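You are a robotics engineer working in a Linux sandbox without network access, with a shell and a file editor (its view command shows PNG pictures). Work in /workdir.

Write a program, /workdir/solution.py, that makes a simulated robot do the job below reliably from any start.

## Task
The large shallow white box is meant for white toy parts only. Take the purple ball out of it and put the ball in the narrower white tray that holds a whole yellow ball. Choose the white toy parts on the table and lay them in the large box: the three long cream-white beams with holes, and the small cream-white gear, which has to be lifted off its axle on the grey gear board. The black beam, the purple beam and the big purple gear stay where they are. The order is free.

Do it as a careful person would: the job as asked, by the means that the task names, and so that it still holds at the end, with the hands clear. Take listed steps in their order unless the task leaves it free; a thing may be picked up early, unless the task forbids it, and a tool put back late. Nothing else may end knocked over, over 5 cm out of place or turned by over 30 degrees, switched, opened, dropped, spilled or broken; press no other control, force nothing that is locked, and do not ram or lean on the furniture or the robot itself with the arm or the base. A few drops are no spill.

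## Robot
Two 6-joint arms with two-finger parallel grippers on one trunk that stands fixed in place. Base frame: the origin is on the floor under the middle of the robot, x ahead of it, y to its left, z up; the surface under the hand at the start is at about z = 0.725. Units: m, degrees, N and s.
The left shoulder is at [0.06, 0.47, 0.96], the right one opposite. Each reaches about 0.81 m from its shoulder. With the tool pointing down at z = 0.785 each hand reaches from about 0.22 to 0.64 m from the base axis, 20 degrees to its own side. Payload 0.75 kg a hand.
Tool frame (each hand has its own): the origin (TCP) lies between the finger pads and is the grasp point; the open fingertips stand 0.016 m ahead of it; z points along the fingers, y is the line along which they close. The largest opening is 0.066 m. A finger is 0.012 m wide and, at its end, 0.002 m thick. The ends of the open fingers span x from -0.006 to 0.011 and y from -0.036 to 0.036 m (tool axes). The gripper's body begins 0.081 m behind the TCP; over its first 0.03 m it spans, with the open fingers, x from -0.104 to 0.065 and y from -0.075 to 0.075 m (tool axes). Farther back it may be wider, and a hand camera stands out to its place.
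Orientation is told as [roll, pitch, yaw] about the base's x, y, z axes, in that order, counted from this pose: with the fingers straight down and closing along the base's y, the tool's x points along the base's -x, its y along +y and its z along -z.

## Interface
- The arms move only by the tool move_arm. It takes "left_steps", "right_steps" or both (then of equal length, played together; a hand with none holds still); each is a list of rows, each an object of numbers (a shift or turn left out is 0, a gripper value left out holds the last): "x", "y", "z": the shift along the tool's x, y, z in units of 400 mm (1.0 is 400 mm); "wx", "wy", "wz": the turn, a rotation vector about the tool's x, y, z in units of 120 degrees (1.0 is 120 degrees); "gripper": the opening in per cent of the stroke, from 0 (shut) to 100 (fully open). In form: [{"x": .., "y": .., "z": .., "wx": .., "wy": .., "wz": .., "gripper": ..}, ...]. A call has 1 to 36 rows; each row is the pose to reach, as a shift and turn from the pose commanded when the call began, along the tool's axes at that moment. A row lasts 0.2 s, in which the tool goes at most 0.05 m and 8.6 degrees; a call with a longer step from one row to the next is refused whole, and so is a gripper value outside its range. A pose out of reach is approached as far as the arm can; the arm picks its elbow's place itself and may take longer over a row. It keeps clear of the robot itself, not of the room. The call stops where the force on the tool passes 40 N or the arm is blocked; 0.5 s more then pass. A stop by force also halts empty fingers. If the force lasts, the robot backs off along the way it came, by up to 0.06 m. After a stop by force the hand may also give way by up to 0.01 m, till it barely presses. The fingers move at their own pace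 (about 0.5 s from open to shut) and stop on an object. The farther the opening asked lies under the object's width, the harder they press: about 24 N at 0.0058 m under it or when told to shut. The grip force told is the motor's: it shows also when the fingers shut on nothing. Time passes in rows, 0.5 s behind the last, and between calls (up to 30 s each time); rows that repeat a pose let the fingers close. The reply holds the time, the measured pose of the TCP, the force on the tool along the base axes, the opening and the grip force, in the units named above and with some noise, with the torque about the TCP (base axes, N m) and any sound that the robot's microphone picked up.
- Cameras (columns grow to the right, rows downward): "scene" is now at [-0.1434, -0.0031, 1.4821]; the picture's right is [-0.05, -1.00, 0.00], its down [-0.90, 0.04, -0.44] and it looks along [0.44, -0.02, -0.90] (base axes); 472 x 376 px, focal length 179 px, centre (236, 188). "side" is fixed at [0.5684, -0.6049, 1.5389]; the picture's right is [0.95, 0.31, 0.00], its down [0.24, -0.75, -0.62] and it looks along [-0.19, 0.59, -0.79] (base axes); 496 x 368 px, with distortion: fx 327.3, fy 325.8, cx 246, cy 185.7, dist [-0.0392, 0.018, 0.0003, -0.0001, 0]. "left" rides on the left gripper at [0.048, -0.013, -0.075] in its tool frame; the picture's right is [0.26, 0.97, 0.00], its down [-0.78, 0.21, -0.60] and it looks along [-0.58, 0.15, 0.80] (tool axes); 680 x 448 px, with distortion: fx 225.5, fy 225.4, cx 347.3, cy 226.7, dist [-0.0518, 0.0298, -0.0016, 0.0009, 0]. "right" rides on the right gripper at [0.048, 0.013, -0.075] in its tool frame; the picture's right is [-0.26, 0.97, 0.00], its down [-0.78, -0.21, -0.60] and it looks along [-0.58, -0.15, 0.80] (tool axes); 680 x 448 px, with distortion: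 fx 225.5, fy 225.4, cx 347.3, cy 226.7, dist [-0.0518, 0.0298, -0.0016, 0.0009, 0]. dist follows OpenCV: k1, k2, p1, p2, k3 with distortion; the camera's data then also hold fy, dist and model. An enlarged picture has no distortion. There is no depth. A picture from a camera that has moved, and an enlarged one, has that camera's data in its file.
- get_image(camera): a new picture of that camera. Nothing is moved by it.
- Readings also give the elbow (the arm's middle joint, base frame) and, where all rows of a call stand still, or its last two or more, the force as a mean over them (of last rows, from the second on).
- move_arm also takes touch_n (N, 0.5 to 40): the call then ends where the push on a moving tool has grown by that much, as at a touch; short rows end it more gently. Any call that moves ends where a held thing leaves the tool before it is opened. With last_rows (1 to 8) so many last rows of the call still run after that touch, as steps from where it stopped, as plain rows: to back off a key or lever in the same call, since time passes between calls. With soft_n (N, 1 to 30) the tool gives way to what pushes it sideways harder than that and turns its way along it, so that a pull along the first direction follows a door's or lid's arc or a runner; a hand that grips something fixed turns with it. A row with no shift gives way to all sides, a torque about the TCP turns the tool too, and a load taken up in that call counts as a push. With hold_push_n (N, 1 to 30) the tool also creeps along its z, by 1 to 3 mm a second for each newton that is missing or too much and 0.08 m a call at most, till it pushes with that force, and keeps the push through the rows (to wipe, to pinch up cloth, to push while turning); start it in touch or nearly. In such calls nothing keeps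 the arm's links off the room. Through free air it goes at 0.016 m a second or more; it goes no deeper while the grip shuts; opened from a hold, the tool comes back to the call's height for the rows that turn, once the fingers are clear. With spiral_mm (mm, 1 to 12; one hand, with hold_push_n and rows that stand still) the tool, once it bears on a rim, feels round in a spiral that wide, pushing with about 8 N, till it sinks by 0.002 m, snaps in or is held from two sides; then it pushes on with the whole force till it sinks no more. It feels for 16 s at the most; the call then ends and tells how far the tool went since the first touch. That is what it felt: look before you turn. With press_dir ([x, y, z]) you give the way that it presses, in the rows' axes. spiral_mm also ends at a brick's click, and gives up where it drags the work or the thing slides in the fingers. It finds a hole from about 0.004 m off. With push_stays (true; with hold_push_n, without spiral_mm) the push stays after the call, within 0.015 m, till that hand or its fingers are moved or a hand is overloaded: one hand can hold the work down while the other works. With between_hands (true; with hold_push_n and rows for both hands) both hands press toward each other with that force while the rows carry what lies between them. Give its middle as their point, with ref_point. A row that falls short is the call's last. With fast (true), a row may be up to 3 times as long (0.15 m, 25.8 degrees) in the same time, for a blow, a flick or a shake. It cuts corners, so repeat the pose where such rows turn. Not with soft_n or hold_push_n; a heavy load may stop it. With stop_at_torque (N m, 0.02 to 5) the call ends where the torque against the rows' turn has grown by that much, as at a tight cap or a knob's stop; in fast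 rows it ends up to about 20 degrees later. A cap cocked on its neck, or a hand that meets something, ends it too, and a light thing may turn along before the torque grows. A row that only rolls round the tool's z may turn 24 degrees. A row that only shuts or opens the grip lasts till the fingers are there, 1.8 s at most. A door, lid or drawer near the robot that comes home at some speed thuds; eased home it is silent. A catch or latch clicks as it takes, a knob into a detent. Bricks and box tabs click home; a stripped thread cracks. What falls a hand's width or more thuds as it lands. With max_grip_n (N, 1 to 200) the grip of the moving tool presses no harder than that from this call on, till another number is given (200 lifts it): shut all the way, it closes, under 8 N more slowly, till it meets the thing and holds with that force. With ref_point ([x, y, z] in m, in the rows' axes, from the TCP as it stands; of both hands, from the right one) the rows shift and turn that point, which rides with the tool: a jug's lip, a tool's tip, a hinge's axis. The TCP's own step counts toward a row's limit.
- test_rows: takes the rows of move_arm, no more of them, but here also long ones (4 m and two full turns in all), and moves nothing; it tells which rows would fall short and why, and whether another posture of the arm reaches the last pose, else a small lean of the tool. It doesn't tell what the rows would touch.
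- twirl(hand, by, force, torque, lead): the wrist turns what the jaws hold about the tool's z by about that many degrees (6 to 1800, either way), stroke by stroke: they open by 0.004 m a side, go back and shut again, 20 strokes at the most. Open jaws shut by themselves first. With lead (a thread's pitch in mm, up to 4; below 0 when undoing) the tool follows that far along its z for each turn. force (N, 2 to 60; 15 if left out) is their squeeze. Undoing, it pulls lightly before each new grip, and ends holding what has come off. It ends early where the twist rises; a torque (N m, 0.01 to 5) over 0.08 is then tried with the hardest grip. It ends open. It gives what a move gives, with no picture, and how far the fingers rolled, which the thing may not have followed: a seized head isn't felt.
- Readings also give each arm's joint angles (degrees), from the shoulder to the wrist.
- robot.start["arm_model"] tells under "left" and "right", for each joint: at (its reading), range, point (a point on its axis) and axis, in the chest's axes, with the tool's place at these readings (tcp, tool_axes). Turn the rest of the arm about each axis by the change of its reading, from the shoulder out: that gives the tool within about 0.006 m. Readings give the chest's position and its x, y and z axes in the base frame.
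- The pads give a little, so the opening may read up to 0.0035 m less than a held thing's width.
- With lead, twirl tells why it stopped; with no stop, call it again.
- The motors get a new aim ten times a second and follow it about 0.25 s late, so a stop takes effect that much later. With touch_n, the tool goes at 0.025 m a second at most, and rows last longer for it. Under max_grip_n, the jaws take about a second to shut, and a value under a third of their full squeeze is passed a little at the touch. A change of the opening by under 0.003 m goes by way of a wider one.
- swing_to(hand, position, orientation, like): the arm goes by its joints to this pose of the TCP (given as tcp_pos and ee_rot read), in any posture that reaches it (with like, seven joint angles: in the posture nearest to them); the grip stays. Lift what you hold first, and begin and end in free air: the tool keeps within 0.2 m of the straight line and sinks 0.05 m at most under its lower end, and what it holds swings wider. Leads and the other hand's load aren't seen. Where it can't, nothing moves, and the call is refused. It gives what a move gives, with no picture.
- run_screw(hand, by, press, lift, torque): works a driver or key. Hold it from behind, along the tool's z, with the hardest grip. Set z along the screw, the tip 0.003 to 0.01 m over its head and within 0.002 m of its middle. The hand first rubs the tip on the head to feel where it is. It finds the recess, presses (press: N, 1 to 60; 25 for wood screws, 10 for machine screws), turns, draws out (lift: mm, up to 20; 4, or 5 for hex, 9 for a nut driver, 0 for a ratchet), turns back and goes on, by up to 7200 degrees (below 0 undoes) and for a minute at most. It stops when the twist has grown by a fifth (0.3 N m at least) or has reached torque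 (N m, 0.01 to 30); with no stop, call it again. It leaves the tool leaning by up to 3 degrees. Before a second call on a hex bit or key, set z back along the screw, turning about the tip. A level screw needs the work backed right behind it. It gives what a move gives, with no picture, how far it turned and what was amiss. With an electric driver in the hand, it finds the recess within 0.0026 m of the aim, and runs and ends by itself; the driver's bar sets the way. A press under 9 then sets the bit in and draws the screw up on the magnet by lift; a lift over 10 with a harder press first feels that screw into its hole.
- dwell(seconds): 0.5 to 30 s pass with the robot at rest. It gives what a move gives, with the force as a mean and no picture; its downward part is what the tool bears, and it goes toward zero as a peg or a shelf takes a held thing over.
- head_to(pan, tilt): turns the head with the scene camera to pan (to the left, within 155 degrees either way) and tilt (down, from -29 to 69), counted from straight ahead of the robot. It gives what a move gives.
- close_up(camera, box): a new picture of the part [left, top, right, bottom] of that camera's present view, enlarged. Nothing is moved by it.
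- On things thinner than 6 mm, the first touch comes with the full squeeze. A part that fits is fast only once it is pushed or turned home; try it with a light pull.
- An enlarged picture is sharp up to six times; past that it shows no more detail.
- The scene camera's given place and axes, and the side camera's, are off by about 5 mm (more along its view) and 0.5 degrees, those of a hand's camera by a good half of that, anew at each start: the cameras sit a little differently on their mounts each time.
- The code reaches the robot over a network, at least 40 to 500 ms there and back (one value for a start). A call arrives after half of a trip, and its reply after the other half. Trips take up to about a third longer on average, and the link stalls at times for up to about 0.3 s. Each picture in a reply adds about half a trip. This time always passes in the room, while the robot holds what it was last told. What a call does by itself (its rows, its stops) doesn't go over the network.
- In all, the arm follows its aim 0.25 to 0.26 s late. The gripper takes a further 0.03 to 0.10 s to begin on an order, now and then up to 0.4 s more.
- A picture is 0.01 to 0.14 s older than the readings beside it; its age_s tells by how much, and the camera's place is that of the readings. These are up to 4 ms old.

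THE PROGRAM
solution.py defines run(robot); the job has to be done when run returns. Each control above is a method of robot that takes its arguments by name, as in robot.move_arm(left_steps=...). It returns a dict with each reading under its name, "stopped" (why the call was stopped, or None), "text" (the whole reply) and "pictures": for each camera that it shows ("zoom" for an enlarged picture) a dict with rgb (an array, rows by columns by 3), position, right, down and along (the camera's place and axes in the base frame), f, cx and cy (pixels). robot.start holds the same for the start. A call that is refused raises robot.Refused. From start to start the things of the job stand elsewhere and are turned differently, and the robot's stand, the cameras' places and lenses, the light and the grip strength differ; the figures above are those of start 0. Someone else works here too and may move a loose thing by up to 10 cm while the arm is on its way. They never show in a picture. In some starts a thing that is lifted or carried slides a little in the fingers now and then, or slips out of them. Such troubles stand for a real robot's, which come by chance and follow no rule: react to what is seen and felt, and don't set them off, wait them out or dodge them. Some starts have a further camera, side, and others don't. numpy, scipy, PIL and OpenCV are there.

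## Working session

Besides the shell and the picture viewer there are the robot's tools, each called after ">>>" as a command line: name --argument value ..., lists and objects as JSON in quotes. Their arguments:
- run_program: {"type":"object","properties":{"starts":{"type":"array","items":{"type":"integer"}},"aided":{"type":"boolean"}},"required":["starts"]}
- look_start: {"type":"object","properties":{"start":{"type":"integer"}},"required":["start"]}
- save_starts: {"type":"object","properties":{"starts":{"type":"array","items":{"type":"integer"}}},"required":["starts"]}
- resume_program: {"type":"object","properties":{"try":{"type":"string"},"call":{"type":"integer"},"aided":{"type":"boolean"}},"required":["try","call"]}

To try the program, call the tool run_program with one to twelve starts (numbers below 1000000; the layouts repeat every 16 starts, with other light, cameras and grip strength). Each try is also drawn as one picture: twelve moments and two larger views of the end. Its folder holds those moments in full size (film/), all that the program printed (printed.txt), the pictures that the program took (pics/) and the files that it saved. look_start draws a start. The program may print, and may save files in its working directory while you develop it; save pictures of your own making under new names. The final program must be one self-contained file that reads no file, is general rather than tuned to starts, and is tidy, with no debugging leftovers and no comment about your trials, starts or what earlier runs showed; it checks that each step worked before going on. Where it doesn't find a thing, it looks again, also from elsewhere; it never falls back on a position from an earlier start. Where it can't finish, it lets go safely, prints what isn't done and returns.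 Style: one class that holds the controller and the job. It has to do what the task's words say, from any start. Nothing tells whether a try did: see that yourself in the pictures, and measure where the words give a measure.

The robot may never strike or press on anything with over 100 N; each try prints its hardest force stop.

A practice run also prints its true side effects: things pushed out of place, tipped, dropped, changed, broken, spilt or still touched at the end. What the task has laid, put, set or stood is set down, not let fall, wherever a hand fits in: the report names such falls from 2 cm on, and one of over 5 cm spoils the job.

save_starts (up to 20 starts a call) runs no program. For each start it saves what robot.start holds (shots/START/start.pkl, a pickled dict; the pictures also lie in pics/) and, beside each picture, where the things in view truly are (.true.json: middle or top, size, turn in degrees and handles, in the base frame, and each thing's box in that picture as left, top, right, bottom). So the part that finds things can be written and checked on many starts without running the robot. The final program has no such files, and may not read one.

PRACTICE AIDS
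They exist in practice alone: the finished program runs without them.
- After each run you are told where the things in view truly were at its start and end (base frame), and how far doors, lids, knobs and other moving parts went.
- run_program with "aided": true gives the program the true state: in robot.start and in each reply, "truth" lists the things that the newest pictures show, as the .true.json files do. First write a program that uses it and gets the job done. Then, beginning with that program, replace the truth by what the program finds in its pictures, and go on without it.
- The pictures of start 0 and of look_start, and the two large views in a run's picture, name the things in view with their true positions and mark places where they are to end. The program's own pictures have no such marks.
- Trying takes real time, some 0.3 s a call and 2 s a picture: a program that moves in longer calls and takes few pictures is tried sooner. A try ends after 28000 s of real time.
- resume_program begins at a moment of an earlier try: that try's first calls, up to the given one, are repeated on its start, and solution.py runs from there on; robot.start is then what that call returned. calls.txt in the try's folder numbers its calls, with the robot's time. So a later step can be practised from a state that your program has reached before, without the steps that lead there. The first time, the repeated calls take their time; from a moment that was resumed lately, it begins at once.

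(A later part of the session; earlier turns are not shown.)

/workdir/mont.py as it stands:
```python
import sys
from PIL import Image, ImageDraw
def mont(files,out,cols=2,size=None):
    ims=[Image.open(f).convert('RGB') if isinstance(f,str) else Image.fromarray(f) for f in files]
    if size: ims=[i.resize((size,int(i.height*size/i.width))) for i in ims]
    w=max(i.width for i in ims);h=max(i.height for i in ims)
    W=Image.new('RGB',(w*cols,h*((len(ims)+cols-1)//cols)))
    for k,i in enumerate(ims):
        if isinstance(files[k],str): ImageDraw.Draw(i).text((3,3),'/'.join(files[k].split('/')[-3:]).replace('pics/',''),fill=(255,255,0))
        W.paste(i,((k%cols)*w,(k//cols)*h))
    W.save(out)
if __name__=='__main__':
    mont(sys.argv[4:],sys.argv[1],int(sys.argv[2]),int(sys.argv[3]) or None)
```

View /workdir/v/a.png

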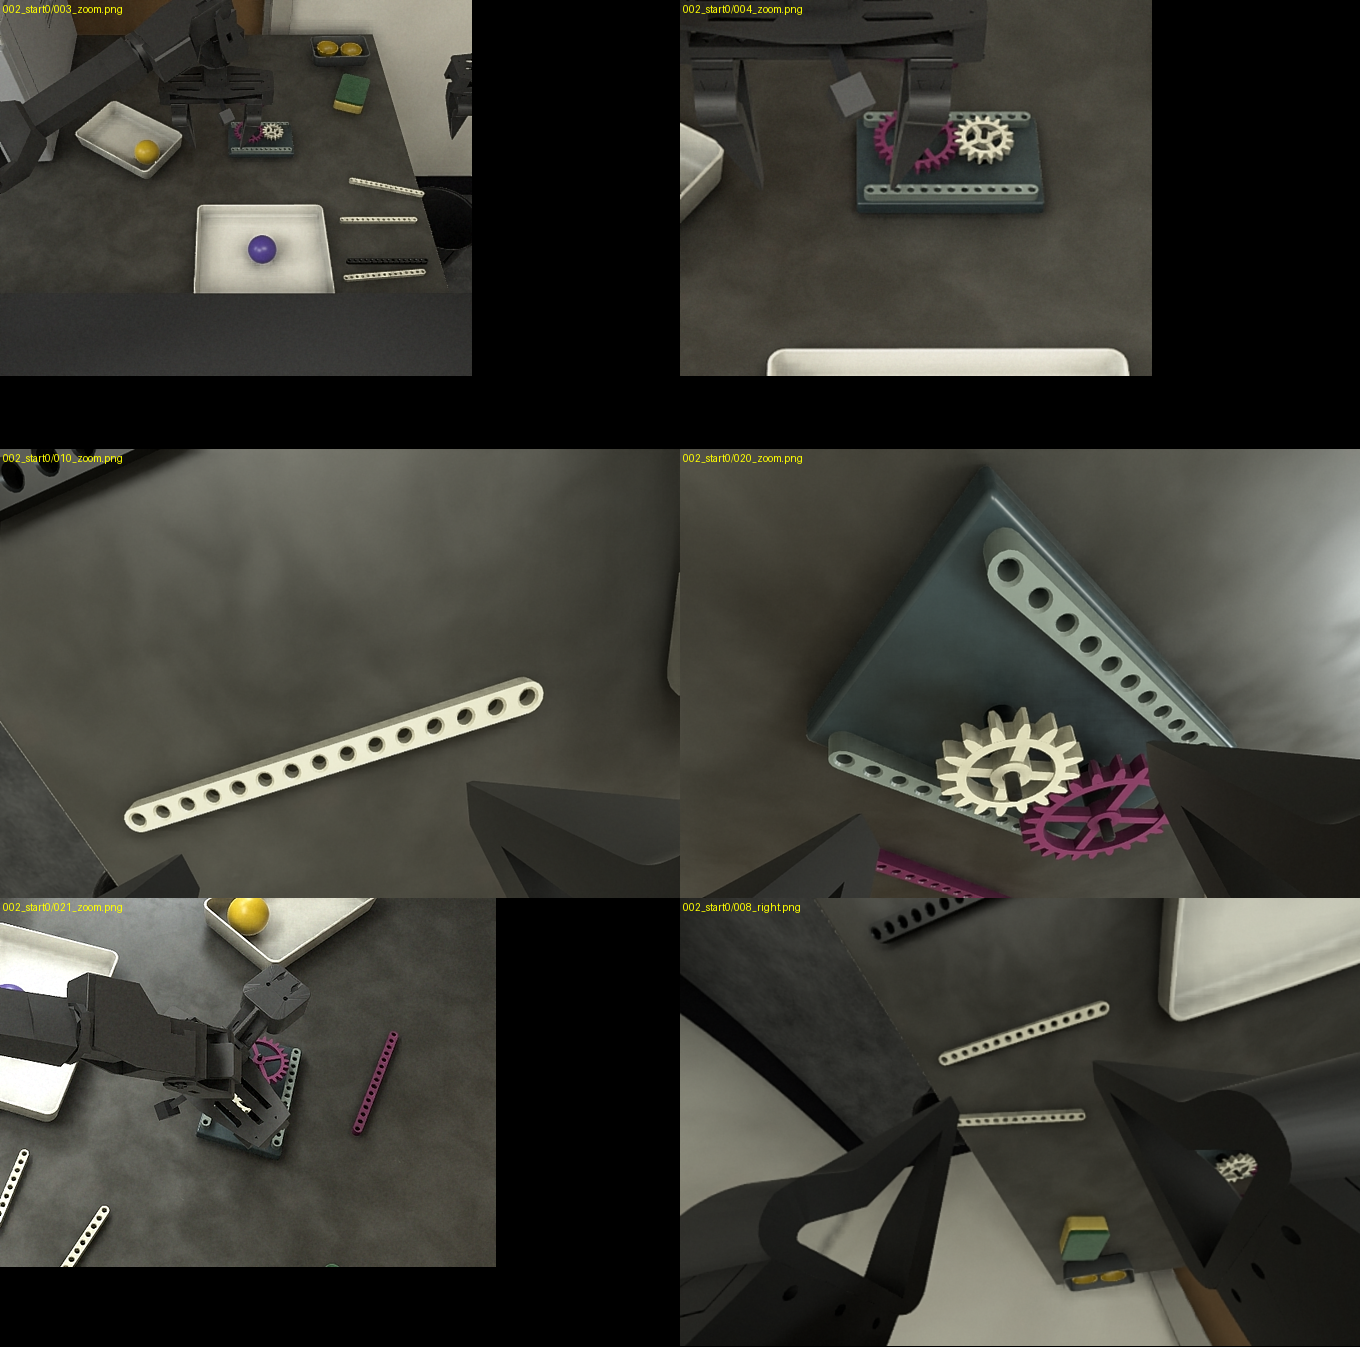

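```bash
cd /workdir; cat > ana.py <<'E'
import numpy as np, json, pickle, itertools, cv2
from scipy.optimize import least_squares
from scipy.spatial.transform import Rotation as Rot
R0=np.diag([-1.,1.,-1.])
def pose(r,h):
    return np.array(r[h+'_tcp_pos']), Rot.from_euler('xyz',r[h+'_ee_rot'],degrees=True).as_matrix()@R0
def proj(p,pos,R,P):
    c=(P-pos)@R
    x=c[:,:2]/c[:,2:]
    if 'dist' in p:
        k1,k2,p1,p2,k3=p['dist']; r2=(x**2).sum(1)
        s=1+k1*r2+k2*r2**2
        x=np.c_[x[:,0]*s+2*p1*x[:,0]*x[:,1]+p2*(r2+2*x[:,0]**2), x[:,1]*s+2*p2*x[:,0]*x[:,1]+p1*(r2+2*x[:,1]**2)]
    return x*[p['f'],p.get('fy',p['f'])]+[p['cx'],p['cy']]
def corners(t):
    c=np.array(list(itertools.product([-.5,.5],repeat=3)))*t['size']
    return Rot.from_euler('z',t['yaw'],degrees=True).apply(c)+t['centre']
def fitcam(p,things,W,H,show=False):
    R=np.c_[p['right'],p['down'],p['along']]; pos=np.array(p['position'])
    th=[t for t in things if 'box' in t and 'size' in t and 'centre' in t and 'ball'!=t['name'][-4:] and 'gear'!=t['name'][-4:] and t['name']!='gear board' and t.get('tilt',0)==0 and min(t['box'][:2])>0 and t['box'][2]<W-1 and t['box'][3]<H-1]
    if len(th)<2: return None
    def res(x):
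        o=[]
        for t in th:
            u=proj(p,pos+x[:3],Rot.from_rotvec(x[3:]).as_matrix()@R,corners(t))
            o+=list(np.r_[u.min(0),u.max(0)]-t['box'])
        return np.r_[o,x[:3]/0.05,x[3:]/0.3]
    s=least_squares(res,np.zeros(6),loss='soft_l1')
    if show:
        for t,r in zip(th,s.fun[:-6].reshape(-1,4)): print('   ',t['name'],t['box'],r.round(1))
    return s.x,len(th),np.sqrt(np.mean(s.fun[:-6]**2))
if __name__=='__main__':
  np.set_printoptions(suppress=True,linewidth=200)
  for s in range(16):
    d=pickle.load(open(f'shots/{s}/start.pkl','rb'))
    for c in ['scene','left','right']:
        p=d['pictures'][c]; H,W=p['rgb'].shape[:2]
        o=fitcam(p,json.load(open(f'shots/{s}/pics/000_{c}.true.json'))['things'],W,H,s==0)
        if o: print(s,c,(o[0][:3]*1e3).round(1),np.degrees(o[0][3:]).round(1),o[1],round(o[2],2))
E
python3 ana.py
```

```text
    long kit beam [276, 177, 306, 183] [-0.8 -0.   0.5 -0.4]
    long kit beam [278, 143, 307, 150] [-0.1  0.2 -0.2  0.6]
    long kit beam [274, 158, 304, 161] [ 0.1 -0.1 -0.1 -0. ]
    empty parts tray [219, 154, 272, 189] [-0.3 -0.5  0.7  4.6]
    long kit beam [277, 173, 308, 177] [-0.5 -0.1 -0.2 -0.8]
    ball tray [169, 115, 212, 147] [-0.  -0.9  2.   0.8]
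0 scene [-20.  -12.2 -19.1] [-0.1 -1.7  1.1] 6 1.11
    long kit beam [17, 98, 162, 163] [ 0.8 -1.1  0.2  1.5]
    long kit beam [10, 39, 174, 98] [-0.7 -0.1  0.6  1. ]
    ball tray [359, 220, 467, 311] [-3.9 -5.9  0.4  0.5]
0 left [-4.9  4.   3.9] [-1.1  2.   0.1] 3 2.17
    long kit beam [333, 172, 414, 183] [-0.5  0.1  1.4 -0.6]
    long kit beam [337, 108, 432, 143] [-0.1  0.2 -1.4  0.6]
    long kit beam [317, 35, 427, 80] [ 0.5 -0.4  0.1  0.1]
0 right [-14.7 -18.6  -2.2] [ 4.7 -2.2 -0.9] 3 0.68
1 scene [-23.9  -5.5  -1.9] [ 0.4 -0.3  0.8] 6 0.69
1 right [-0.3  8.6 -0.5] [-1.5 -0.5  1.5] 3 11.06
2 scene [-13.1  -1.3  -5.1] [-0.3 -0.8  0.5] 6 0.67
2 left [-21.4  -3.7  38.3] [-2.   3.8  2.7] 2 4.24
2 right [ 3.8  6.  -3.1] [-3.5  1.7  2.2] 4 7.06
3 scene [-28.4   6.5  -4.5] [-0.7 -1.8  0.5] 6 1.84
3 left [2.3 4.4 8.8] [-1.7  1.4  0.8] 3 5.4
3 right [-4.6 18.  -3.2] [-0.9 -1.5  0.7] 3 3.98
4 scene [-46.7   8.1   7.7] [-1.2 -1.6 -0.3] 7 4.14
4 left [ 3.1 -6.2  1.3] [ 7.  -0.7 -0.9] 2 15.95
4 right [-2.2  0.4 26. ] [ 4.   4.6 -2.4] 3 1.29
5 scene [-27.8   5.8  -0.1] [-0.4 -1.2  0.2] 6 3.0
5 right [  3.5 -14.3  -2.6] [-1.9  0.1  1.8] 3 0.38
6 scene [-13.7   2.8  -7.7] [-0.4 -0.3  0.5] 5 0.47
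6 left [ 0.7  1.9 14.1] [0.3 1.  1.3] 2 0.38
6 right [-19.  -16.9 -16.9] [-1.  -3.5  3. ] 3 6.09
7 scene [-24.6  -0.    5.1] [-0.6 -0.4 -0.1] 7 2.55
7 left [183.8  54.8  68.1] [-8.1 30.9  1.2] 2 19.86
7 right [-5.  12.8 14.3] [-0.2 -0.8  0.9] 3 4.06
8 scene [-16.    6.2  13.3] [-0.4 -0.7 -0.1] 7 4.03
8 left [-2.  -0.9  9.9] [ 0.1 -0.1 -4. ] 2 0.26
8 right [  5.8 -15.4  21.6] [2.9 1.4 1.6] 4 12.1
9 scene [-14.1  -2.7  19.2] [ 0.7 -0.1  0.9] 5 1.05
9 left [ -8.8 -11.5   3.4] [-1.  -3.7  2.8] 3 12.92
9 right [-14.1 -90.  -22.8] [12.9 -2.3  4.4] 3 7.4
10 scene [-30.3 -18.  -11.9] [ 1.4 -1.8  0.6] 6 0.98
10 left [ -9.7 -12.8  23.6] [-3.9  2.4  5. ] 4 2.7
10 right [-12.9  -0.8   4.7] [ 1.5 -1.4 -1.2] 3 3.38
11 scene [-20.7  18.5   2.3] [-0.8 -0.7 -0.3] 6 3.57
11 left [-10.5 -42.1   0.5] [ 6.  -4.4  0.4] 2 1.01
11 right [  8.3 -16.8  -3.2] [ 0.3  0.3 -0.3] 3 0.31
12 scene [-24.2  -1.8   2.6] [ 0.1 -0.7  0.2] 6 0.41
12 left [-15.6   0.3  11.1] [-4.4  2.3 -0.5] 4 22.27
12 right [-0.4 -5.   3. ] [ 0.  -0.3  2.3] 4 0.36
13 scene [-12.6   2.4  -8.5] [-0.6 -0.6  0.1] 6 0.56
13 left [  1.5 -34.4  -0.9] [4.1 1.5 1.4] 2 9.35
13 right [-12.3  13.4  -7.6] [ 2.5 -2.2 -0.6] 3 0.5
14 scene [-2.   4.  -4.6] [-0.6 -0.4  0.5] 5 0.48
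14 left [-11.9  -4.8   4.6] [ 0.6 -0.   2.8] 2 0.3
14 right [-25.3 -99.  -43.8] [13.  -3.1  1.2] 3 10.77
15 scene [-14.3  13.4 -18.8] [-0.5 -1.5 -0.6] 6 2.32
15 left [-3.4 -4.8 -0. ] [ 3.3 -2.2 -1. ] 4 9.42
15 right [-28.1 -30.1 -12.2] [ 4.4 -3.2  1.7] 2 0.71
```

```bash
cd /workdir; cat > solution.py <<'E'
import numpy as np, pickle, time
from scipy.spatial.transform import Rotation as Rot
R0=np.diag([-1.,1.,-1.])
SH={'left':np.array([.06,.47,.96]),'right':np.array([.06,-.47,.96])}
def ik(h,p,R):
    d=p-0.2*R[:,2]-SH[h]; L=np.linalg.norm(d)
    if L>0.595: return None
    az=np.arctan2(d[1],d[0]); a=np.arccos(d[2]/L)
    up=a-np.arccos((.3058**2+L*L-.09)/(2*.3058*L)); fo=a+np.arccos((.09+L*L-.3058**2)/(2*.3*L))
    F=Rot.from_euler('ZY',[az,fo]).as_matrix()
    q=Rot.from_matrix(F.T@R).as_euler('ZYZ',degrees=True)
    return np.r_[np.degrees([az,up,fo]),q]
def run(robot):
    rng=np.random.default_rng(int(robot.start['left_tcp_pos'][2]*1e4))
    log=[]
    T=robot.start['truth']
    beams=[t for t in T if t['name']=='long kit beam' and t['centre'][0]<0.66 and t['centre'][1]<0.3]
    box=[t for t in T if t['name']=='empty parts tray'][0]
    def swing(h,p,R):
        return robot.swing_to(hand=h,position=list(map(float,p)),orientation=list(map(float,Rot.from_matrix(R@R0).as_euler('xyz',degrees=True))))
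    swing('left',[.25,.4,1.0],R0)
    for h in ['right','left']:
        n=0
        for k in range(400):
            b=beams[rng.integers(len(beams))]
            p=np.array(b['centre'])+[0,0,rng.uniform(.09,.13)]
            d=p-SH[h]; az=np.arctan2(d[1],d[0])
            R=(Rot.from_euler('z',az)*Rot.from_euler('y',-rng.uniform(0,30),degrees=True)*Rot.from_euler('z',rng.uniform(-80,80),degrees=True)).as_matrix()@R0
            p=np.array(b['centre'])-R[:,2]*rng.uniform(.1,.13)-R[:,0]*0.03
            q=ik(h,p,R)
            if q is None or q[4]<20 or p[0]<0.3: continue
            try: r=swing(h,p,R)
            except robot.Refused as e: print('refused',e); continue
            z=robot.close_up(camera=h,box=[70,0,610,300])
            print(h,q.round(1),r[h+'_joint angles'],((r[h+'_tcp_pos']-p)*1e3).round(1))
            log.append((h,p,R,r,z)); n+=1
            if n>=12: break
        p=np.array(box['centre'])+[0.03,0,0.1]
        d=p-SH[h]; az=np.arctan2(d[1],d[0])
        for tilt in range(0,50,5):
            R=(Rot.from_euler('z',az)*Rot.from_euler('y',-tilt,degrees=True)).as_matrix()@R0
            p=np.array(box['centre'])+[0,0,.04]-R[:,2]*.05+R[:,0]*0.06
            if ik(h,p,R) is not None: break
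        try:
            r=swing(h,p,R)
            for g in [100,40,0]:
                r=robot.move_arm(**{h+'_steps':[{'gripper':g}]})
                z=robot.close_up(camera=h,box=[230,110,460,260]); log.append((h+'_fingers',p,R,r,z))
            robot.move_arm(**{h+'_steps':[{'gripper':100}]})
        except robot.Refused as e: print('refused',e)
        swing(h,[.25,.4*(1 if h=='left' else -1),1.0],R0)
    robot.head_to(pan=0,tilt=45)
    log.append(('scene',None,None,None,robot.get_image(camera='scene')))
    log.append(('scene',None,None,None,robot.close_up(camera='scene',box=[120,140,350,300])))
    pickle.dump((robot.start,log),open('log.pkl','wb'))
E
```

```text
(no output)
```

>>> run_program --starts '[0,4,11,12]' --aided true

```text
start 0: the program ran to its end; ended at 52 s after 46 calls; force stops 0; side effects: none; picture: runs/003_start0/film.png
truly, at the start (base frame, m): plastic ball middle [0.3, -0.07, 0.755], turned -90.0 degrees; white ball tray top [0.582, 0.204, 0.728], turned 57.0 degrees; long kit beam middle [0.261, -0.289, 0.729], turned -85.0 degrees; white empty parts tray top [0.3, -0.07, 0.728], turned -90.0 degrees; long kit beam middle [0.461, -0.331, 0.729], turned -105.0 degrees; long kit beam middle [0.38, -0.3, 0.729], turned -90.0 degrees; small gear middle [0.59, -0.105, 0.758], turned -90.0 degrees; empty parts tray middle [0.3, -0.07, 0.74], turned -90.0 degrees; long kit beam middle [0.29, -0.3, 0.729], turned -90.0 degrees; plastic ball middle [0.534, 0.16, 0.755], turned 59.0 degrees; big gear middle [0.59, -0.055, 0.758], turned -90.0 degrees; gear board middle [0.59, -0.08, 0.747], turned -90.0 degrees; ball tray middle [0.582, 0.204, 0.742], turned 57.0 degrees
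truly, at the end (base frame, m): plastic ball middle [0.3, -0.07, 0.755], turned -90.0 degrees; white ball tray top [0.582, 0.204, 0.728], turned 57.0 degrees; long kit beam middle [0.261, -0.289, 0.729], turned -85.0 degrees; white empty parts tray top [0.3, -0.07, 0.728], turned -90.0 degrees; long kit beam middle [0.461, -0.331, 0.729], turned -105.0 degrees; long kit beam middle [0.38, -0.3, 0.729], turned -90.0 degrees; small gear middle [0.59, -0.105, 0.758], turned -90.0 degrees; long kit beam middle [0.29, -0.3, 0.729], turned -90.0 degrees; printer front flap middle [0.52, 0.575, 0.935], turned to -0.0 degrees (shut 0.0, open 88.0); printer power switch middle [0.52, 0.391, 0.791], turned to 24.0 degrees (shut 0.0, open 24.0); funnel middle [0.32, 0.64, 0.787], turned -90.0 degrees; print key middle [0.624, 0.427, 1.151], slid to -0.0 (shut 0.0, open 0.002); stop key middle [0.626, 0.394, 1.151], slid to -0.0 (shut 0.0, open 0.002); empty parts tray middle [0.3, -0.07, 0.74], turned -90.0 degrees; plastic ball middle [0.534, 0.16, 0.755], turned 59.0 degrees
truly, parts that move: printer front flap turns from 0 (shut) to 88 (open) degrees: -0 at the start, -0 to -0 on the way, -0 at the end; print key slides from 0 (shut) to 2 (open) mm: -0 at the start, -0 to -0 on the way, -0 at the end; stop key slides from 0 (shut) to 2 (open) mm: -0 at the start, -0 to -0 on the way, -0 at the end; printer power switch turns from 0 (shut) to 24 (open) degrees: 24 at the start, 24 to 24 on the way, 24 at the end
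right [ 18.9  33.1 122.6   0.   51.2   3.2] [19.1, 21.9, 0.0, 101.5, 0.0, 51.9, 3.5] [-6.8 -0.5 -4. ]
right [ 24.3  20.8 134.7  -4.2  25.3 -67.3] [24.1, 11.7, 0.0, 124.9, -4.3, 25.5, -67.0] [ -2.6  -2.6 -13. ]
right [ 31.   17.3 133.2  -1.4  32.8 -29.2] [30.7, 8.1, 0.0, 126.9, -1.3, 32.6, -30.1] [ -0.3  -2.5 -11.3]
right [ 22.9  12.2 136.2   4.1  24.6  45.4] [23.1, 2.7, 0.0, 135.2, 3.9, 24.5, 44.9] [ -3.3  -0.3 -10. ]
right [ 32.6  26.  130.6  -0.2  47.8 -71.4] [32.5, 14.8, 0.0, 116.7, -0.4, 47.5, -70.8] [-4.  -3.3 -3.5]
right [ 30.4  10.9 132.2   0.3  45.6  73.2] [30.7, 1.5, 0.0, 132.3, 0.2, 45.7, 73.3] [-2.2 -0.5 -7.9]
right [ 15.8  32.9 123.6   0.4  51.5  49.2] [16.1, 21.9, 0.0, 102.6, 0.4, 51.7, 49.6] [-5.8  0.5 -4.5]
right [ 31.8  25.1 130.7  -0.4  44.7 -48. ] [31.5, 16.0, 0.0, 116.8, -0.4, 44.9, -48.0] [ -2.5  -4.  -12.8]
right [ 21.7  27.6 129.8  -1.1  36.1 -30. ] [22.0, 16.4, 0.0, 114.3, -1.1, 36.3, -30.4] [-7.4 -0.3 -4.7]
right [ 33.5  11.  139.6   1.2  29.   21.9] [33.1, 1.6, 0.0, 139.5, 1.4, 29.2, 21.1] [-1.  -2.8 -8.1]
right [ 22.2  38.6 124.   -0.   55.3 -48.6] [22.3, 27.5, 0.0, 97.6, 0.1, 54.8, -48.8] [-5.2 -1.2 -5.1]
right [1.610e+01 3.590e+01 1.214e+02 1.000e-01 5.710e+01 4.690e+01] [16.3, 27.1, 0.0, 97.2, 0.1, 56.8, 46.7] [ -7.9  -0.9 -21. ]

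start 4: the program ran to its end; ended at 81 s after 63 calls; force stops 0; side effects: none; picture: runs/003_start4/film.png
truly, at the start (base frame, m): plastic ball middle [0.255, 0.156, 0.755], turned -45.0 degrees; white ball tray top [0.297, 0.479, 0.728], turned 3.0 degrees; long kit beam middle [0.385, -0.071, 0.729], turned -61.0 degrees; white empty parts tray top [0.255, 0.156, 0.728], turned -45.0 degrees; long kit beam middle [0.532, 0.176, 0.729], turned 18.0 degrees; long kit beam middle [0.474, 0.049, 0.729], turned -45.0 degrees; small gear middle [0.492, 0.343, 0.758], turned -45.0 degrees; long kit beam middle [0.41, -0.014, 0.729], turned -45.0 degrees; empty parts tray middle [0.255, 0.156, 0.74], turned -45.0 degrees; big gear middle [0.456, 0.379, 0.758], turned -45.0 degrees; ball tray middle [0.297, 0.479, 0.742], turned 3.0 degrees; plastic ball middle [0.234, 0.492, 0.755], turned 5.0 degrees; gear board middle [0.474, 0.361, 0.747], turned -45.0 degrees; long kit beam middle [0.523, 0.495, 0.729], turned -55.0 degrees; stop key middle [0.164, 0.721, 1.151], slid to -0.0 (shut 0.0, open 0.002)
truly, at the end (base frame, m): plastic ball middle [0.255, 0.156, 0.755], turned -45.0 degrees; white ball tray top [0.297, 0.479, 0.728], turned 3.0 degrees; long kit beam middle [0.385, -0.071, 0.729], turned -61.0 degrees; white empty parts tray top [0.255, 0.156, 0.728], turned -45.0 degrees; long kit beam middle [0.532, 0.176, 0.729], turned 18.0 degrees; long kit beam middle [0.474, 0.049, 0.729], turned -45.0 degrees; small gear middle [0.492, 0.343, 0.758], turned -45.0 degrees; plastic ball middle [0.234, 0.492, 0.755], turned 5.0 degrees; ball tray middle [0.297, 0.479, 0.742], turned 3.0 degrees; big gear middle [0.456, 0.379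, 0.758], turned -45.0 degrees; gear board middle [0.474, 0.361, 0.747], turned -45.0 degrees; stop key middle [0.164, 0.721, 1.151], slid to -0.0 (shut 0.0, open 0.002); empty parts tray middle [0.255, 0.156, 0.74], turned -45.0 degrees; long kit beam middle [0.523, 0.495, 0.729], turned -55.0 degrees
truly, parts that move: stop key slides from 0 (shut) to 2 (open) mm: -0 at the start, -0 to -0 on the way, -0 at the end
right [ 52.3  63.5 101.5  -0.4  56.  -16.3] [52.4, 53.0, 0.0, 49.7, -0.1, 56.8, -16.2] [ -4.7  -4.1 -11.2]
right [ 50.9  58.8 107.3   0.3  62.7  29.6] [51.0, 50.6, 0.0, 59.4, 0.1, 62.6, 29.2] [ -4.   -3.6 -29. ]
right [ 51.7  58.8 106.3   0.2  63.5  14.6] [51.5, 50.4, 0.0, 59.7, 0.2, 63.2, 14.9] [ -5.7  -9.1 -33.1]
right [ 48.1  46.8 114.2   0.4  59.   48.5] [48.2, 38.2, 0.0, 78.6, 0.2, 59.2, 48.1] [ -3.9  -4.  -23.1]
right [ 53.7  59.9 104.8  -1.1  52.1 -44.9] [53.6, 48.9, 0.0, 57.4, -1.1, 52.0, -44.6] [ -3.   -5.9 -10.7]
right [5.180e+01 5.920e+01 1.057e+02 1.000e-01 6.440e+01 1.140e+01] [52.0, 49.1, 0.0, 57.7, 0.0, 64.3, 11.0] [ -1.7  -1.  -10.7]
right [ 54.1  38.9 124.6  -1.6  38.1 -52.1] [54.0, 30.3, 0.0, 96.4, -1.8, 38.6, -51.8] [ -2.1  -4.9 -20.8]
right [ 49.2  37.3 127.1   1.2  30.8  21.8] [49.4, 28.5, 0.0, 100.8, 1.1, 31.1, 21.8] [ -5.1  -3.4 -20.2]
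right [5.150e+01 6.060e+01 1.027e+02 1.000e-01 6.930e+01 1.760e+01] [51.4, 49.5, 0.0, 54.8, 0.1, 68.5, 17.9] [-2.  -4.  -8.6]
right [ 56.4  38.1 128.3  -5.   22.8 -69.3] [56.2, 29.4, 0.0, 101.1, -4.8, 23.1, -69.6] [ -1.4  -5.  -21.6]
right [ 55.3  49.2 116.7  -1.2  45.7 -51.8] [55.5, 38.3, 0.0, 79.7, -1.4, 45.3, -52.2] [-3.3 -3.6 -7.9]
left [-53.3  59.1 101.8  -0.2  66.  -15.3] [53.0, 48.1, 0.0, 55.3, 0.4, 65.9, 15.1] [-2.   6.2 -9.3]
left [-46.3  46.8 120.2   0.7  33.8  12.4] [46.5, 38.4, 0.0, 84.4, -0.6, 34.2, -11.9] [ -5.9   3.3 -26.4]
left [-42.9  69.   94.7  -0.2  81.5 -59.1] [43.0, 58.0, 0.0, 38.2, 0.1, 80.9, 58.7] [-3.3  1.3 -8.9]
left [-46.2  65.9  97.3   0.1  75.   13.6] [46.0, 57.9, 0.0, 42.2, 0.0, 75.6, -13.6] [ -3.9   6.5 -31.6]
left [-48.4  42.7 120.4   2.2  34.1  47.3] [48.3, 34.2, 0.0, 88.5, -2.3, 34.8, -47.0] [ -2.8   5.  -25. ]
left [-51.1  56.  107.3  -0.7  60.4 -68.3] [51.0, 45.0, 0.0, 63.7, 0.8, 60.0, 68.0] [-1.7  4.5 -8.6]
left [-28.5  45.3 120.6  -1.5  42.2 -66.6] [28.6, 36.8, 0.0, 86.3, 1.7, 42.4, 66.7] [ -6.2   1.3 -24. ]
left [-61.4  60.  103.7   0.8  59.4  48.7] [61.3, 49.4, 0.0, 55.4, -0.6, 59.6, -48.5] [-1.4  3.8 -9.2]
left [-52.   49.2 112.1  -1.   48.3 -36.8] [52.1, 40.9, 0.0, 74.0, 1.0, 48.6, 36.1] [ -4.5   3.8 -27.7]
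left [-56.8  62.6 104.    0.5  66.7  59.8] [56.7, 51.8, 0.0, 53.5, -0.4, 66.3, -59.8] [-0.9  4.2 -9.4]
left [-61.2  61.4 105.7   0.8  56.3  42.9] [61.2, 51.8, 0.0, 55.2, -0.9, 56.9, -43.3] [ -1.4   3.9 -15.8]
left [-47.2  42.4 123.5   1.8  26.9  23.2] [47.3, 33.8, 0.0, 92.1, -1.5, 27.4, -23.9] [ -4.9   3.3 -24.5]
refused it found no way there; nothing moved

start 11: the program ran to its end; ended at 66 s after 70 calls; force stops 0; side effects: none; picture: runs/003_start11/film.png
truly, at the start (base frame, m): plastic ball middle [0.301, 0.13, 0.755], turned -90.0 degrees; white ball tray top [0.48, 0.393, 0.728], turned 170.0 degrees; long kit beam middle [0.224, -0.137, 0.729], turned -60.0 degrees; white empty parts tray top [0.301, 0.13, 0.728], turned -90.0 degrees; long kit beam middle [0.48, -0.073, 0.729], turned 0.0 degrees; long kit beam middle [0.468, -0.133, 0.729], turned -7.0 degrees; small gear middle [0.59, 0.095, 0.758], turned -90.0 degrees; long kit beam middle [0.291, -0.1, 0.729], turned -90.0 degrees; empty parts tray middle [0.301, 0.13, 0.74], turned -90.0 degrees; plastic ball middle [0.539, 0.367, 0.755], turned 172.0 degrees; ball tray middle [0.48, 0.393, 0.742], turned 170.0 degrees; big gear middle [0.59, 0.145, 0.758], turned -90.0 degrees; gear board middle [0.59, 0.12, 0.747], turned -90.0 degrees
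truly, at the end (base frame, m): plastic ball middle [0.301, 0.13, 0.755], turned -90.0 degrees; white ball tray top [0.48, 0.393, 0.728], turned 170.0 degrees; long kit beam middle [0.224, -0.137, 0.729], turned -60.0 degrees; white empty parts tray top [0.301, 0.13, 0.728], turned -90.0 degrees; long kit beam middle [0.48, -0.073, 0.729], turned 0.0 degrees; long kit beam middle [0.468, -0.133, 0.729], turned -7.0 degrees; small gear middle [0.59, 0.095, 0.758], turned -90.0 degrees; ball tray middle [0.48, 0.393, 0.742], turned 170.0 degrees; plastic ball middle [0.539, 0.367, 0.755], turned 172.0 degrees; empty parts tray middle [0.301, 0.13, 0.74], turned -90.0 degrees; printer power switch middle [0.521, 0.591, 0.791], turned to 24.0 degrees (shut 0.0, open 24.0); long kit beam middle [0.291, -0.1, 0.729], turned -90.0 degrees
truly, parts that move: printer power switch turns from 0 (shut) to 24 (open) degrees: 24 at the start, 24 to 24 on the way, 24 at the end
.8, 25.3, 0.0, 100.3, 1.9, 33.3, 43.5] [-2.4 -0.1 -7.9]
right [ 41.8  44.8 119.    1.   37.8  23.3] [41.7, 33.8, 0.0, 86.6, 1.2, 37.3, 23.6] [-3.6 -4.7 -7.8]
right [ 40.6  49.6 115.9   1.2  46.7  51. ] [40.7, 38.8, 0.0, 78.2, 1.2, 46.6, 50.8] [-4.2 -2.  -7.6]
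right [ 41.3  57.6 102.6   0.3  68.8  40.8] [41.0, 46.7, 0.0, 57.2, 0.7, 68.4, 40.9] [-1.9 -3.4 -8.1]
right [ 38.4  37.3 123.1   0.7  35.2  14.9] [38.6, 28.7, 0.0, 96.7, 0.5, 35.8, 15.4] [ -4.7  -1.9 -21.7]
right [3.710e+01 5.520e+01 1.089e+02 1.000e-01 6.860e+01 4.850e+01] [37.2, 44.3, 0.0, 65.8, 0.2, 68.4, 48.2] [-4.3 -1.3 -7.2]
right [ 4.34e+01  4.06e+01  1.23e+02 -1.00e-01  2.86e+01 -7.00e-01] [43.2, 32.0, 0.0, 93.5, 0.0, 29.1, -0.6] [ -3.2  -5.7 -24.5]
right [ 53.8  30.3 125.7   0.8  46.2  73.9] [53.6, 21.3, 0.0, 106.7, 0.7, 45.7, 73.6] [ -0.6  -3.4 -16.2]
right [ 45.3  64.7  97.3  -0.2  77.9 -37.2] [45.5, 54.1, 0.0, 44.1, -0.1, 78.0, -36.8] [-3.6 -0.6 -8.3]
right [ 36.4  50.9 113.7   0.3  60.8  64.8] [36.6, 42.4, 0.0, 74.1, 0.3, 60.9, 64.4] [ -6.3  -3.1 -24.9]
right [ 42.7  43.8 123.    0.7  29.9  10.2] [42.5, 35.4, 0.0, 90.0, 0.6, 30.8, 10.5] [ -4.3  -6.  -25.6]
right [ 41.6  34.7 129.3  -2.4  23.2 -24.7] [41.8, 26.0, 0.0, 105.6, -2.4, 23.6, -24.2] [ -4.9  -2.5 -20.9]
left [-50.3  62.1 104.7  -1.2  48.3 -38.1] [50.1, 51.2, 0.0, 54.8, 1.1, 48.7, 37.8] [ -2.3   6.4 -10.5]
left [-49.4  60.8 106.9  -1.8  46.8 -65. ] [49.5, 51.3, 0.0, 56.9, 1.8, 47.2, 64.5] [ -3.4   1.2 -17.1]
left [-54.1  68.  102.5   1.   51.5  35.7] [53.9, 57.3, 0.0, 46.4, -1.0, 51.5, -35.6] [ -0.7   4.8 -10.3]
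left [-64.4  46.7 120.9  -2.9  32.6 -71.5] [64.3, 38.3, 0.0, 85.3, 2.9, 33.0, 71.4] [ -1.7   7.2 -27.4]
left [-51.9  67.1 103.   -0.2  49.8  -7.1] [52.0, 56.1, 0.0, 48.3, 0.5, 49.5, 7.1] [-4.7  2.4 -9.9]
left [-67.2  67.3  99.4  -0.2  68.1 -13.2] [67.1, 56.5, 0.0, 44.2, 0.1, 67.8, 13.0] [ -0.    4.1 -10. ]
left [-53.2  66.9 101.3  -1.8  48.8 -60.7] [53.4, 57.1, 0.0, 45.8, 1.8, 49.0, 60.2] [ -3.8   2.5 -17.9]
left [-53.2  61.1 105.2   0.6  46.4  16.3] [53.3, 53.1, 0.0, 55.2, -0.5, 46.7, -16.4] [ -5.3   5.3 -35.6]
left [-49.3  61.8 105.7  -1.7  49.3 -71.1] [49.4, 53.1, 0.0, 55.4, 1.9, 49.0, 70.5] [ -5.    3.1 -28.9]
left [-64.9  49.7 119.1  -2.3  35.2 -55.2] [64.8, 41.6, 0.0, 80.1, 2.1, 35.7, 55.7] [ -1.6   6.7 -28.7]
left [-64.8  51.8 116.4  -1.8  41.  -62.2] [64.9, 41.5, 0.0, 77.0, 1.9, 40.4, 61.6] [ -3.4   5.8 -14.8]
left [-54.9  62.8 108.5   1.8  43.1  53.6] [55.1, 51.9, 0.0, 58.0, -1.8, 43.2, -53.1] [ -5.3   3.8 -10.9]

start 12: the program ran to its end; ended at 47 s after 46 calls; force stops 0; side effects: none; picture: runs/003_start12/film.png
truly, at the start (base frame, m): plastic ball middle [0.389, -0.12, 0.755], turned -90.0 degrees; white ball tray top [0.533, 0.122, 0.728], turned 173.0 degrees; long kit beam middle [0.33, -0.357, 0.729], turned 91.0 degrees; white empty parts tray top [0.389, -0.12, 0.728], turned -90.0 degrees; long kit beam middle [0.592, -0.357, 0.729], turned -154.0 degrees; long kit beam middle [0.469, -0.35, 0.729], turned -90.0 degrees; small gear middle [0.64, -0.155, 0.758], turned -90.0 degrees; long kit beam middle [0.379, -0.35, 0.729], turned -90.0 degrees; empty parts tray middle [0.389, -0.12, 0.74], turned -90.0 degrees; ball tray middle [0.533, 0.122, 0.742], turned 173.0 degrees; plastic ball middle [0.593, 0.098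, 0.755], turned 175.0 degrees; big gear middle [0.64, -0.105, 0.758], turned -90.0 degrees; gear board middle [0.64, -0.13, 0.747], turned -90.0 degrees
truly, at the end (base frame, m): plastic ball middle [0.389, -0.12, 0.755], turned -90.0 degrees; white ball tray top [0.533, 0.122, 0.728], turned 173.0 degrees; long kit beam middle [0.33, -0.357, 0.729], turned 91.0 degrees; white empty parts tray top [0.389, -0.12, 0.728], turned -90.0 degrees; long kit beam middle [0.592, -0.357, 0.729], turned -154.0 degrees; long kit beam middle [0.469, -0.35, 0.729], turned -90.0 degrees; small gear middle [0.64, -0.155, 0.758], turned -90.0 degrees; long kit beam middle [0.379, -0.35, 0.729], turned -90.0 degrees; funnel middle [0.37, 0.59, 0.787], turned -90.0 degrees; printer front flap middle [0.57, 0.525, 0.935], turned to -0.0 degrees (shut 0.0, open 88.0); printer power switch middle [0.57, 0.341, 0.791], turned to 24.0 degrees (shut 0.0, open 24.0); empty parts tray middle [0.389, -0.12, 0.74], turned -90.0 degrees
truly, parts that move: printer front flap turns from 0 (shut) to 88 (open) degrees: -0 at the start, -0 to -0 on the way, -0 at the end; printer power switch turns from 0 (shut) to 24 (open) degrees: 24 at the start, 24 to 24 on the way, 24 at the end
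right [ 18.3  21.5 133.5   0.4  39.4  23.4] [18.5, 10.4, 0.0, 123.0, 0.5, 39.8, 23.0] [-0.5  1.2  0.4]
right [ 17.4  24.6 131.4  -0.7  29.9 -11.3] [17.7, 13.4, 0.0, 118.8, -1.1, 30.0, -10.8] [-6.  -0.2 -4.3]
right [ 30.    5.6 138.6  -3.6  28.2 -64.5] [29.6, -3.8, 0.0, 143.9, -3.2, 28.4, -64.7] [-1.5 -2.4 -7.2]
right [ 14.2  37.8 128.2  -2.5  24.3 -28.9] [14.4, 26.8, 0.0, 102.3, -2.4, 24.7, -29.6] [-6.5  0.  -6.5]
right [  9.6  50.8 114.1   0.5  55.6  42.4] [9.8, 39.8, 0.0, 75.4, 0.3, 55.1, 42.2] [-4.3  0.5 -7.1]
right [ 12.6  30.3 125.6   0.7  46.6  56.5] [12.5, 21.5, 0.0, 106.4, 0.7, 46.7, 56.3] [ -3.8  -1.8 -16.8]
right [ 17.8  30.2 128.7  -0.5  39.  -17.6] [17.6, 21.2, 0.0, 109.7, -0.3, 39.3, -17.6] [ -5.4  -2.8 -16.7]
right [ 28.5   4.3 136.2  -2.9  29.5 -43.1] [28.3, -5.2, 0.0, 142.8, -2.9, 29.8, -43.1] [-1.5 -2.1 -7.1]
right [ 16.   10.2 135.9   3.1  26.5  37.2] [16.2, -1.0, 0.0, 137.6, 3.5, 26.7, 36.4] [-5.7 -0.4 -2.6]
right [ 10.6  52.8 111.4   0.2  59.6  22.8] [10.7, 41.7, 0.0, 70.9, 0.5, 59.0, 22.9] [-4.6  1.  -6.5]
right [ 19.9   6.7 134.5   1.1  33.2  20.7] [19.6, -2.8, 0.0, 138.8, 1.2, 33.3, 20.7] [-2.  -1.9 -7.9]
right [ 25.3  21.6 130.8  -0.3  46.8 -63.8] [25.1, 10.4, 0.0, 121.1, -0.3, 46.7, -63.5] [-3.2 -3.  -2.4]
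```

```bash
cd /workdir; cat > ana2.py <<'E'
import numpy as np, pickle, cv2, sys
from ana import *
from mont import mont
np.set_printoptions(suppress=True,linewidth=200)
def holes(rgb):
    g=rgb.astype(np.float32).mean(2)
    top=cv2.morphologyEx(g,cv2.MORPH_CLOSE,cv2.getStructuringElement(cv2.MORPH_ELLIPSE,(15,15)))
    op=cv2.morphologyEx(top,cv2.MORPH_OPEN,np.ones((45,45),np.uint8))
    m=((top-op>60)).astype(np.uint8)
    n,lab,st,_=cv2.connectedComponentsWithStats(m)
    out=[]
    for i in range(1,n):
        if st[i,4]<300: continue
        mm=lab==i
        lvl=np.percentile(g[mm],85)
        dark=(g<0.8*lvl).astype(np.uint8)
        k,l2,s2,c2=cv2.connectedComponentsWithStats(dark,connectivity=4)
        hs=[c2[j] for j in range(1,k) if 4<s2[j,4]<400 and mm[int(round(c2[j][1])),int(round(c2[j][0]))]]
        if len(hs)==15:
            hs=np.array(hs); u=np.linalg.svd(hs-hs.mean(0))[2][0]
            out.append(hs[np.argsort(hs@u)])
    return out
data=[]
for s in [0,4,11,12]:
    st,log=pickle.load(open(f'runs/003_start{s}/log.pkl','rb'))
    beams=[t for t in st['truth'] if t['name']=='long kit beam']
    for h,p,R,r,z in log:
        if h not in('left','right'): continue
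        pic=z['pictures']['zoom']; hs=holes(pic['rgb'])
        Rc=np.c_[pic['right'],pic['down'],pic['along']]; pos=np.array(pic['position'])
        P=[];U=[]
        for H in hs:
            best=None
            for b in beams:
                for sg in(1,-1):
                    a=np.radians(b['yaw']); Q=np.array(b['centre'])+[0,0,.004]+np.outer(np.arange(-7,8)*.01*sg,[np.cos(a),np.sin(a),0])
                    e=np.linalg.norm(proj(pic,pos,Rc,Q)-H,axis=1).mean()
                    if best is None or e<best[0]: best=(e,Q)
            P.append(best[1]);U.append(H)
        if len(hs)<2: continue
        tp,tR=pose(r,h)
        P=np.vstack(P);U=np.vstack(U)
        def res(x):
            dR=Rot.from_rotvec(x[3:]).as_matrix()
            return (proj(pic,tp+x[:3]+dR@(pos-tp),dR@Rc,P)-U).ravel()
        o=least_squares(res,np.zeros(6))
        print(s,h,len(hs),'dp',(o.x[:3]*1e3).round(1),'dR',np.degrees(o.x[3:]).round(1),'tool',np.degrees(tR.T@o.x[3:]).round(1),'rms',np.sqrt(np.mean(o.fun**2)).round(2),np.round(r[h+'_joint angles']))
fs=[]
for s in [0,4,11,12]:
    st,log=pickle.load(open(f'runs/003_start{s}/log.pkl','rb'))
    fs+=[z['pictures']['zoom']['rgb'] for h,p,R,r,z in log if 'fingers' in h]
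mont(fs[:9],'v/a.png',3,600)
E
python3 ana2.py
```

```text
0 right 2 dp [-4.5  0.3  3.5] dR [ 1.7 -0.4 -1.9] tool [-0.1 -1.5  2.1] rms 0.21 [ 31.   8.   0. 127.  -1.  33. -30.]
4 left 2 dp [-1.  -9.4 -1.4] dR [ 5.1 -6.1 -2.4] tool [-2.8 -6.8  3.9] rms 1.5 [51. 45.  0. 64.  1. 60. 68.]
4 left 2 dp [-1.5 -9.2 -3.4] dR [ 3.8 -5.9 -3.3] tool [-4.3 -3.9  5.2] rms 0.64 [52. 41.  0. 74.  1. 49. 36.]
11 right 2 dp [ 8.3 -0.1 -2.9] dR [-1.6  1.3 -0.6] tool [1.1 1.8 0.4] rms 0.35 [39. 29.  0. 97.  0. 36. 15.]
11 left 2 dp [-2.4 -5.8  4.4] dR [ 0.3 -3.6 -3.4] tool [ 0.6 -2.   4.5] rms 0.22 [64. 38.  0. 85.  3. 33. 71.]
11 left 2 dp [-1.6 -6.3  6.3] dR [ 1.  -3.5 -2.2] tool [ 0.1 -2.3  3.6] rms 0.42 [53. 57.  0. 46.  2. 49. 60.]
11 left 2 dp [-1.5 -6.4  4.2] dR [ 0.3 -3.8 -3.2] tool [ 0.1 -2.5  4.3] rms 0.19 [65. 42.  0. 77.  2. 40. 62.]
11 left 2 dp [-8.7 -9.4  4. ] dR [ 1.2 -3.7 -2.4] tool [-2.3  1.1  3.8] rms 0.13 [ 55.  52.   0.  58.  -2.  43. -53.]
12 right 2 dp [0.3 2.3 3.1] dR [-0.8 -0.1  2.6] tool [-0.1  0.2 -2.7] rms 0.14 [ 18.  13.   0. 119.  -1.  30. -11.]
```

View /workdir/v/a.png

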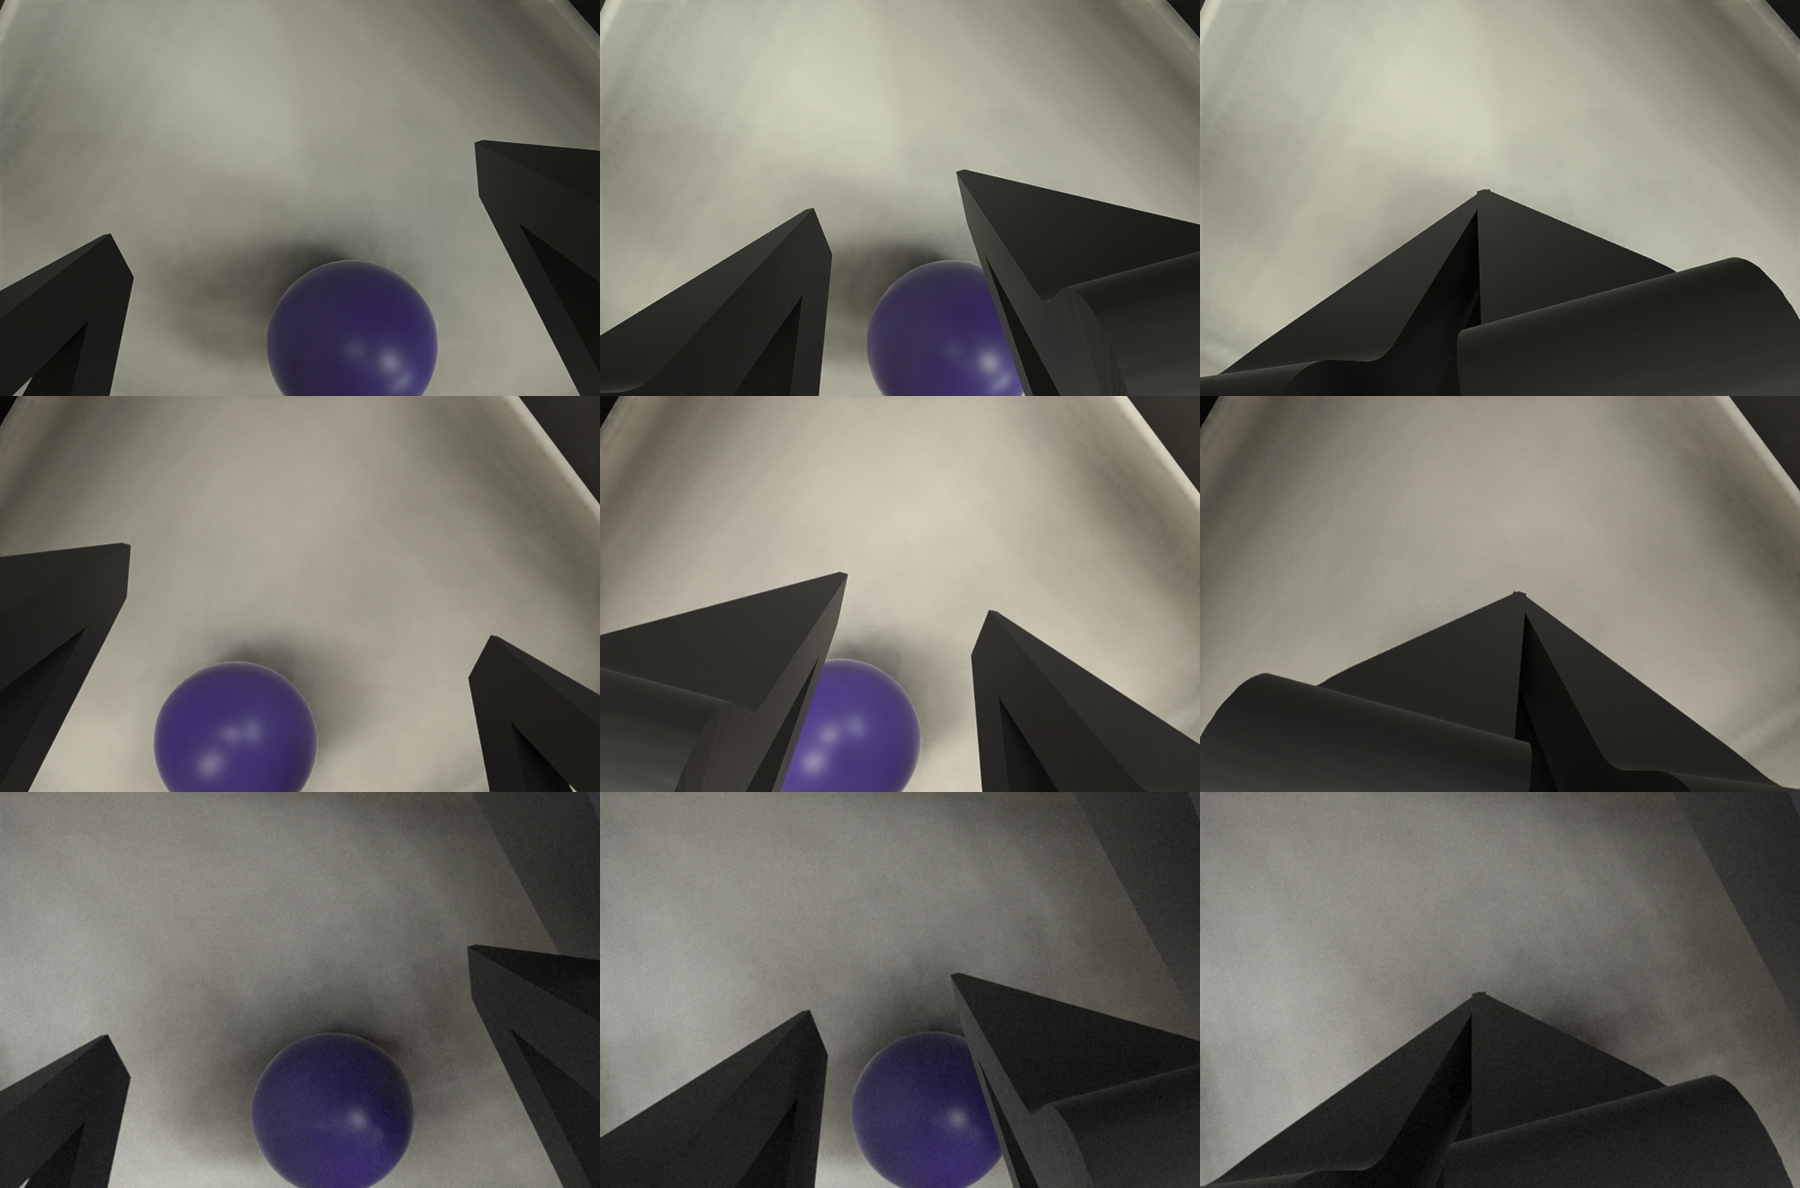

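```bash
cd /workdir; python3 -c "
import pickle
from mont import mont
fs=[]
for s in [4,11]:
    st,log=pickle.load(open(f'runs/003_start{s}/log.pkl','rb'))
    fs+=[z['pictures']['zoom']['rgb'] for h,p,R,r,z in log if h in('left','right')][::4]
mont(fs[:12],'v/a.png',3,0)
"
```

```text
(no output)
```

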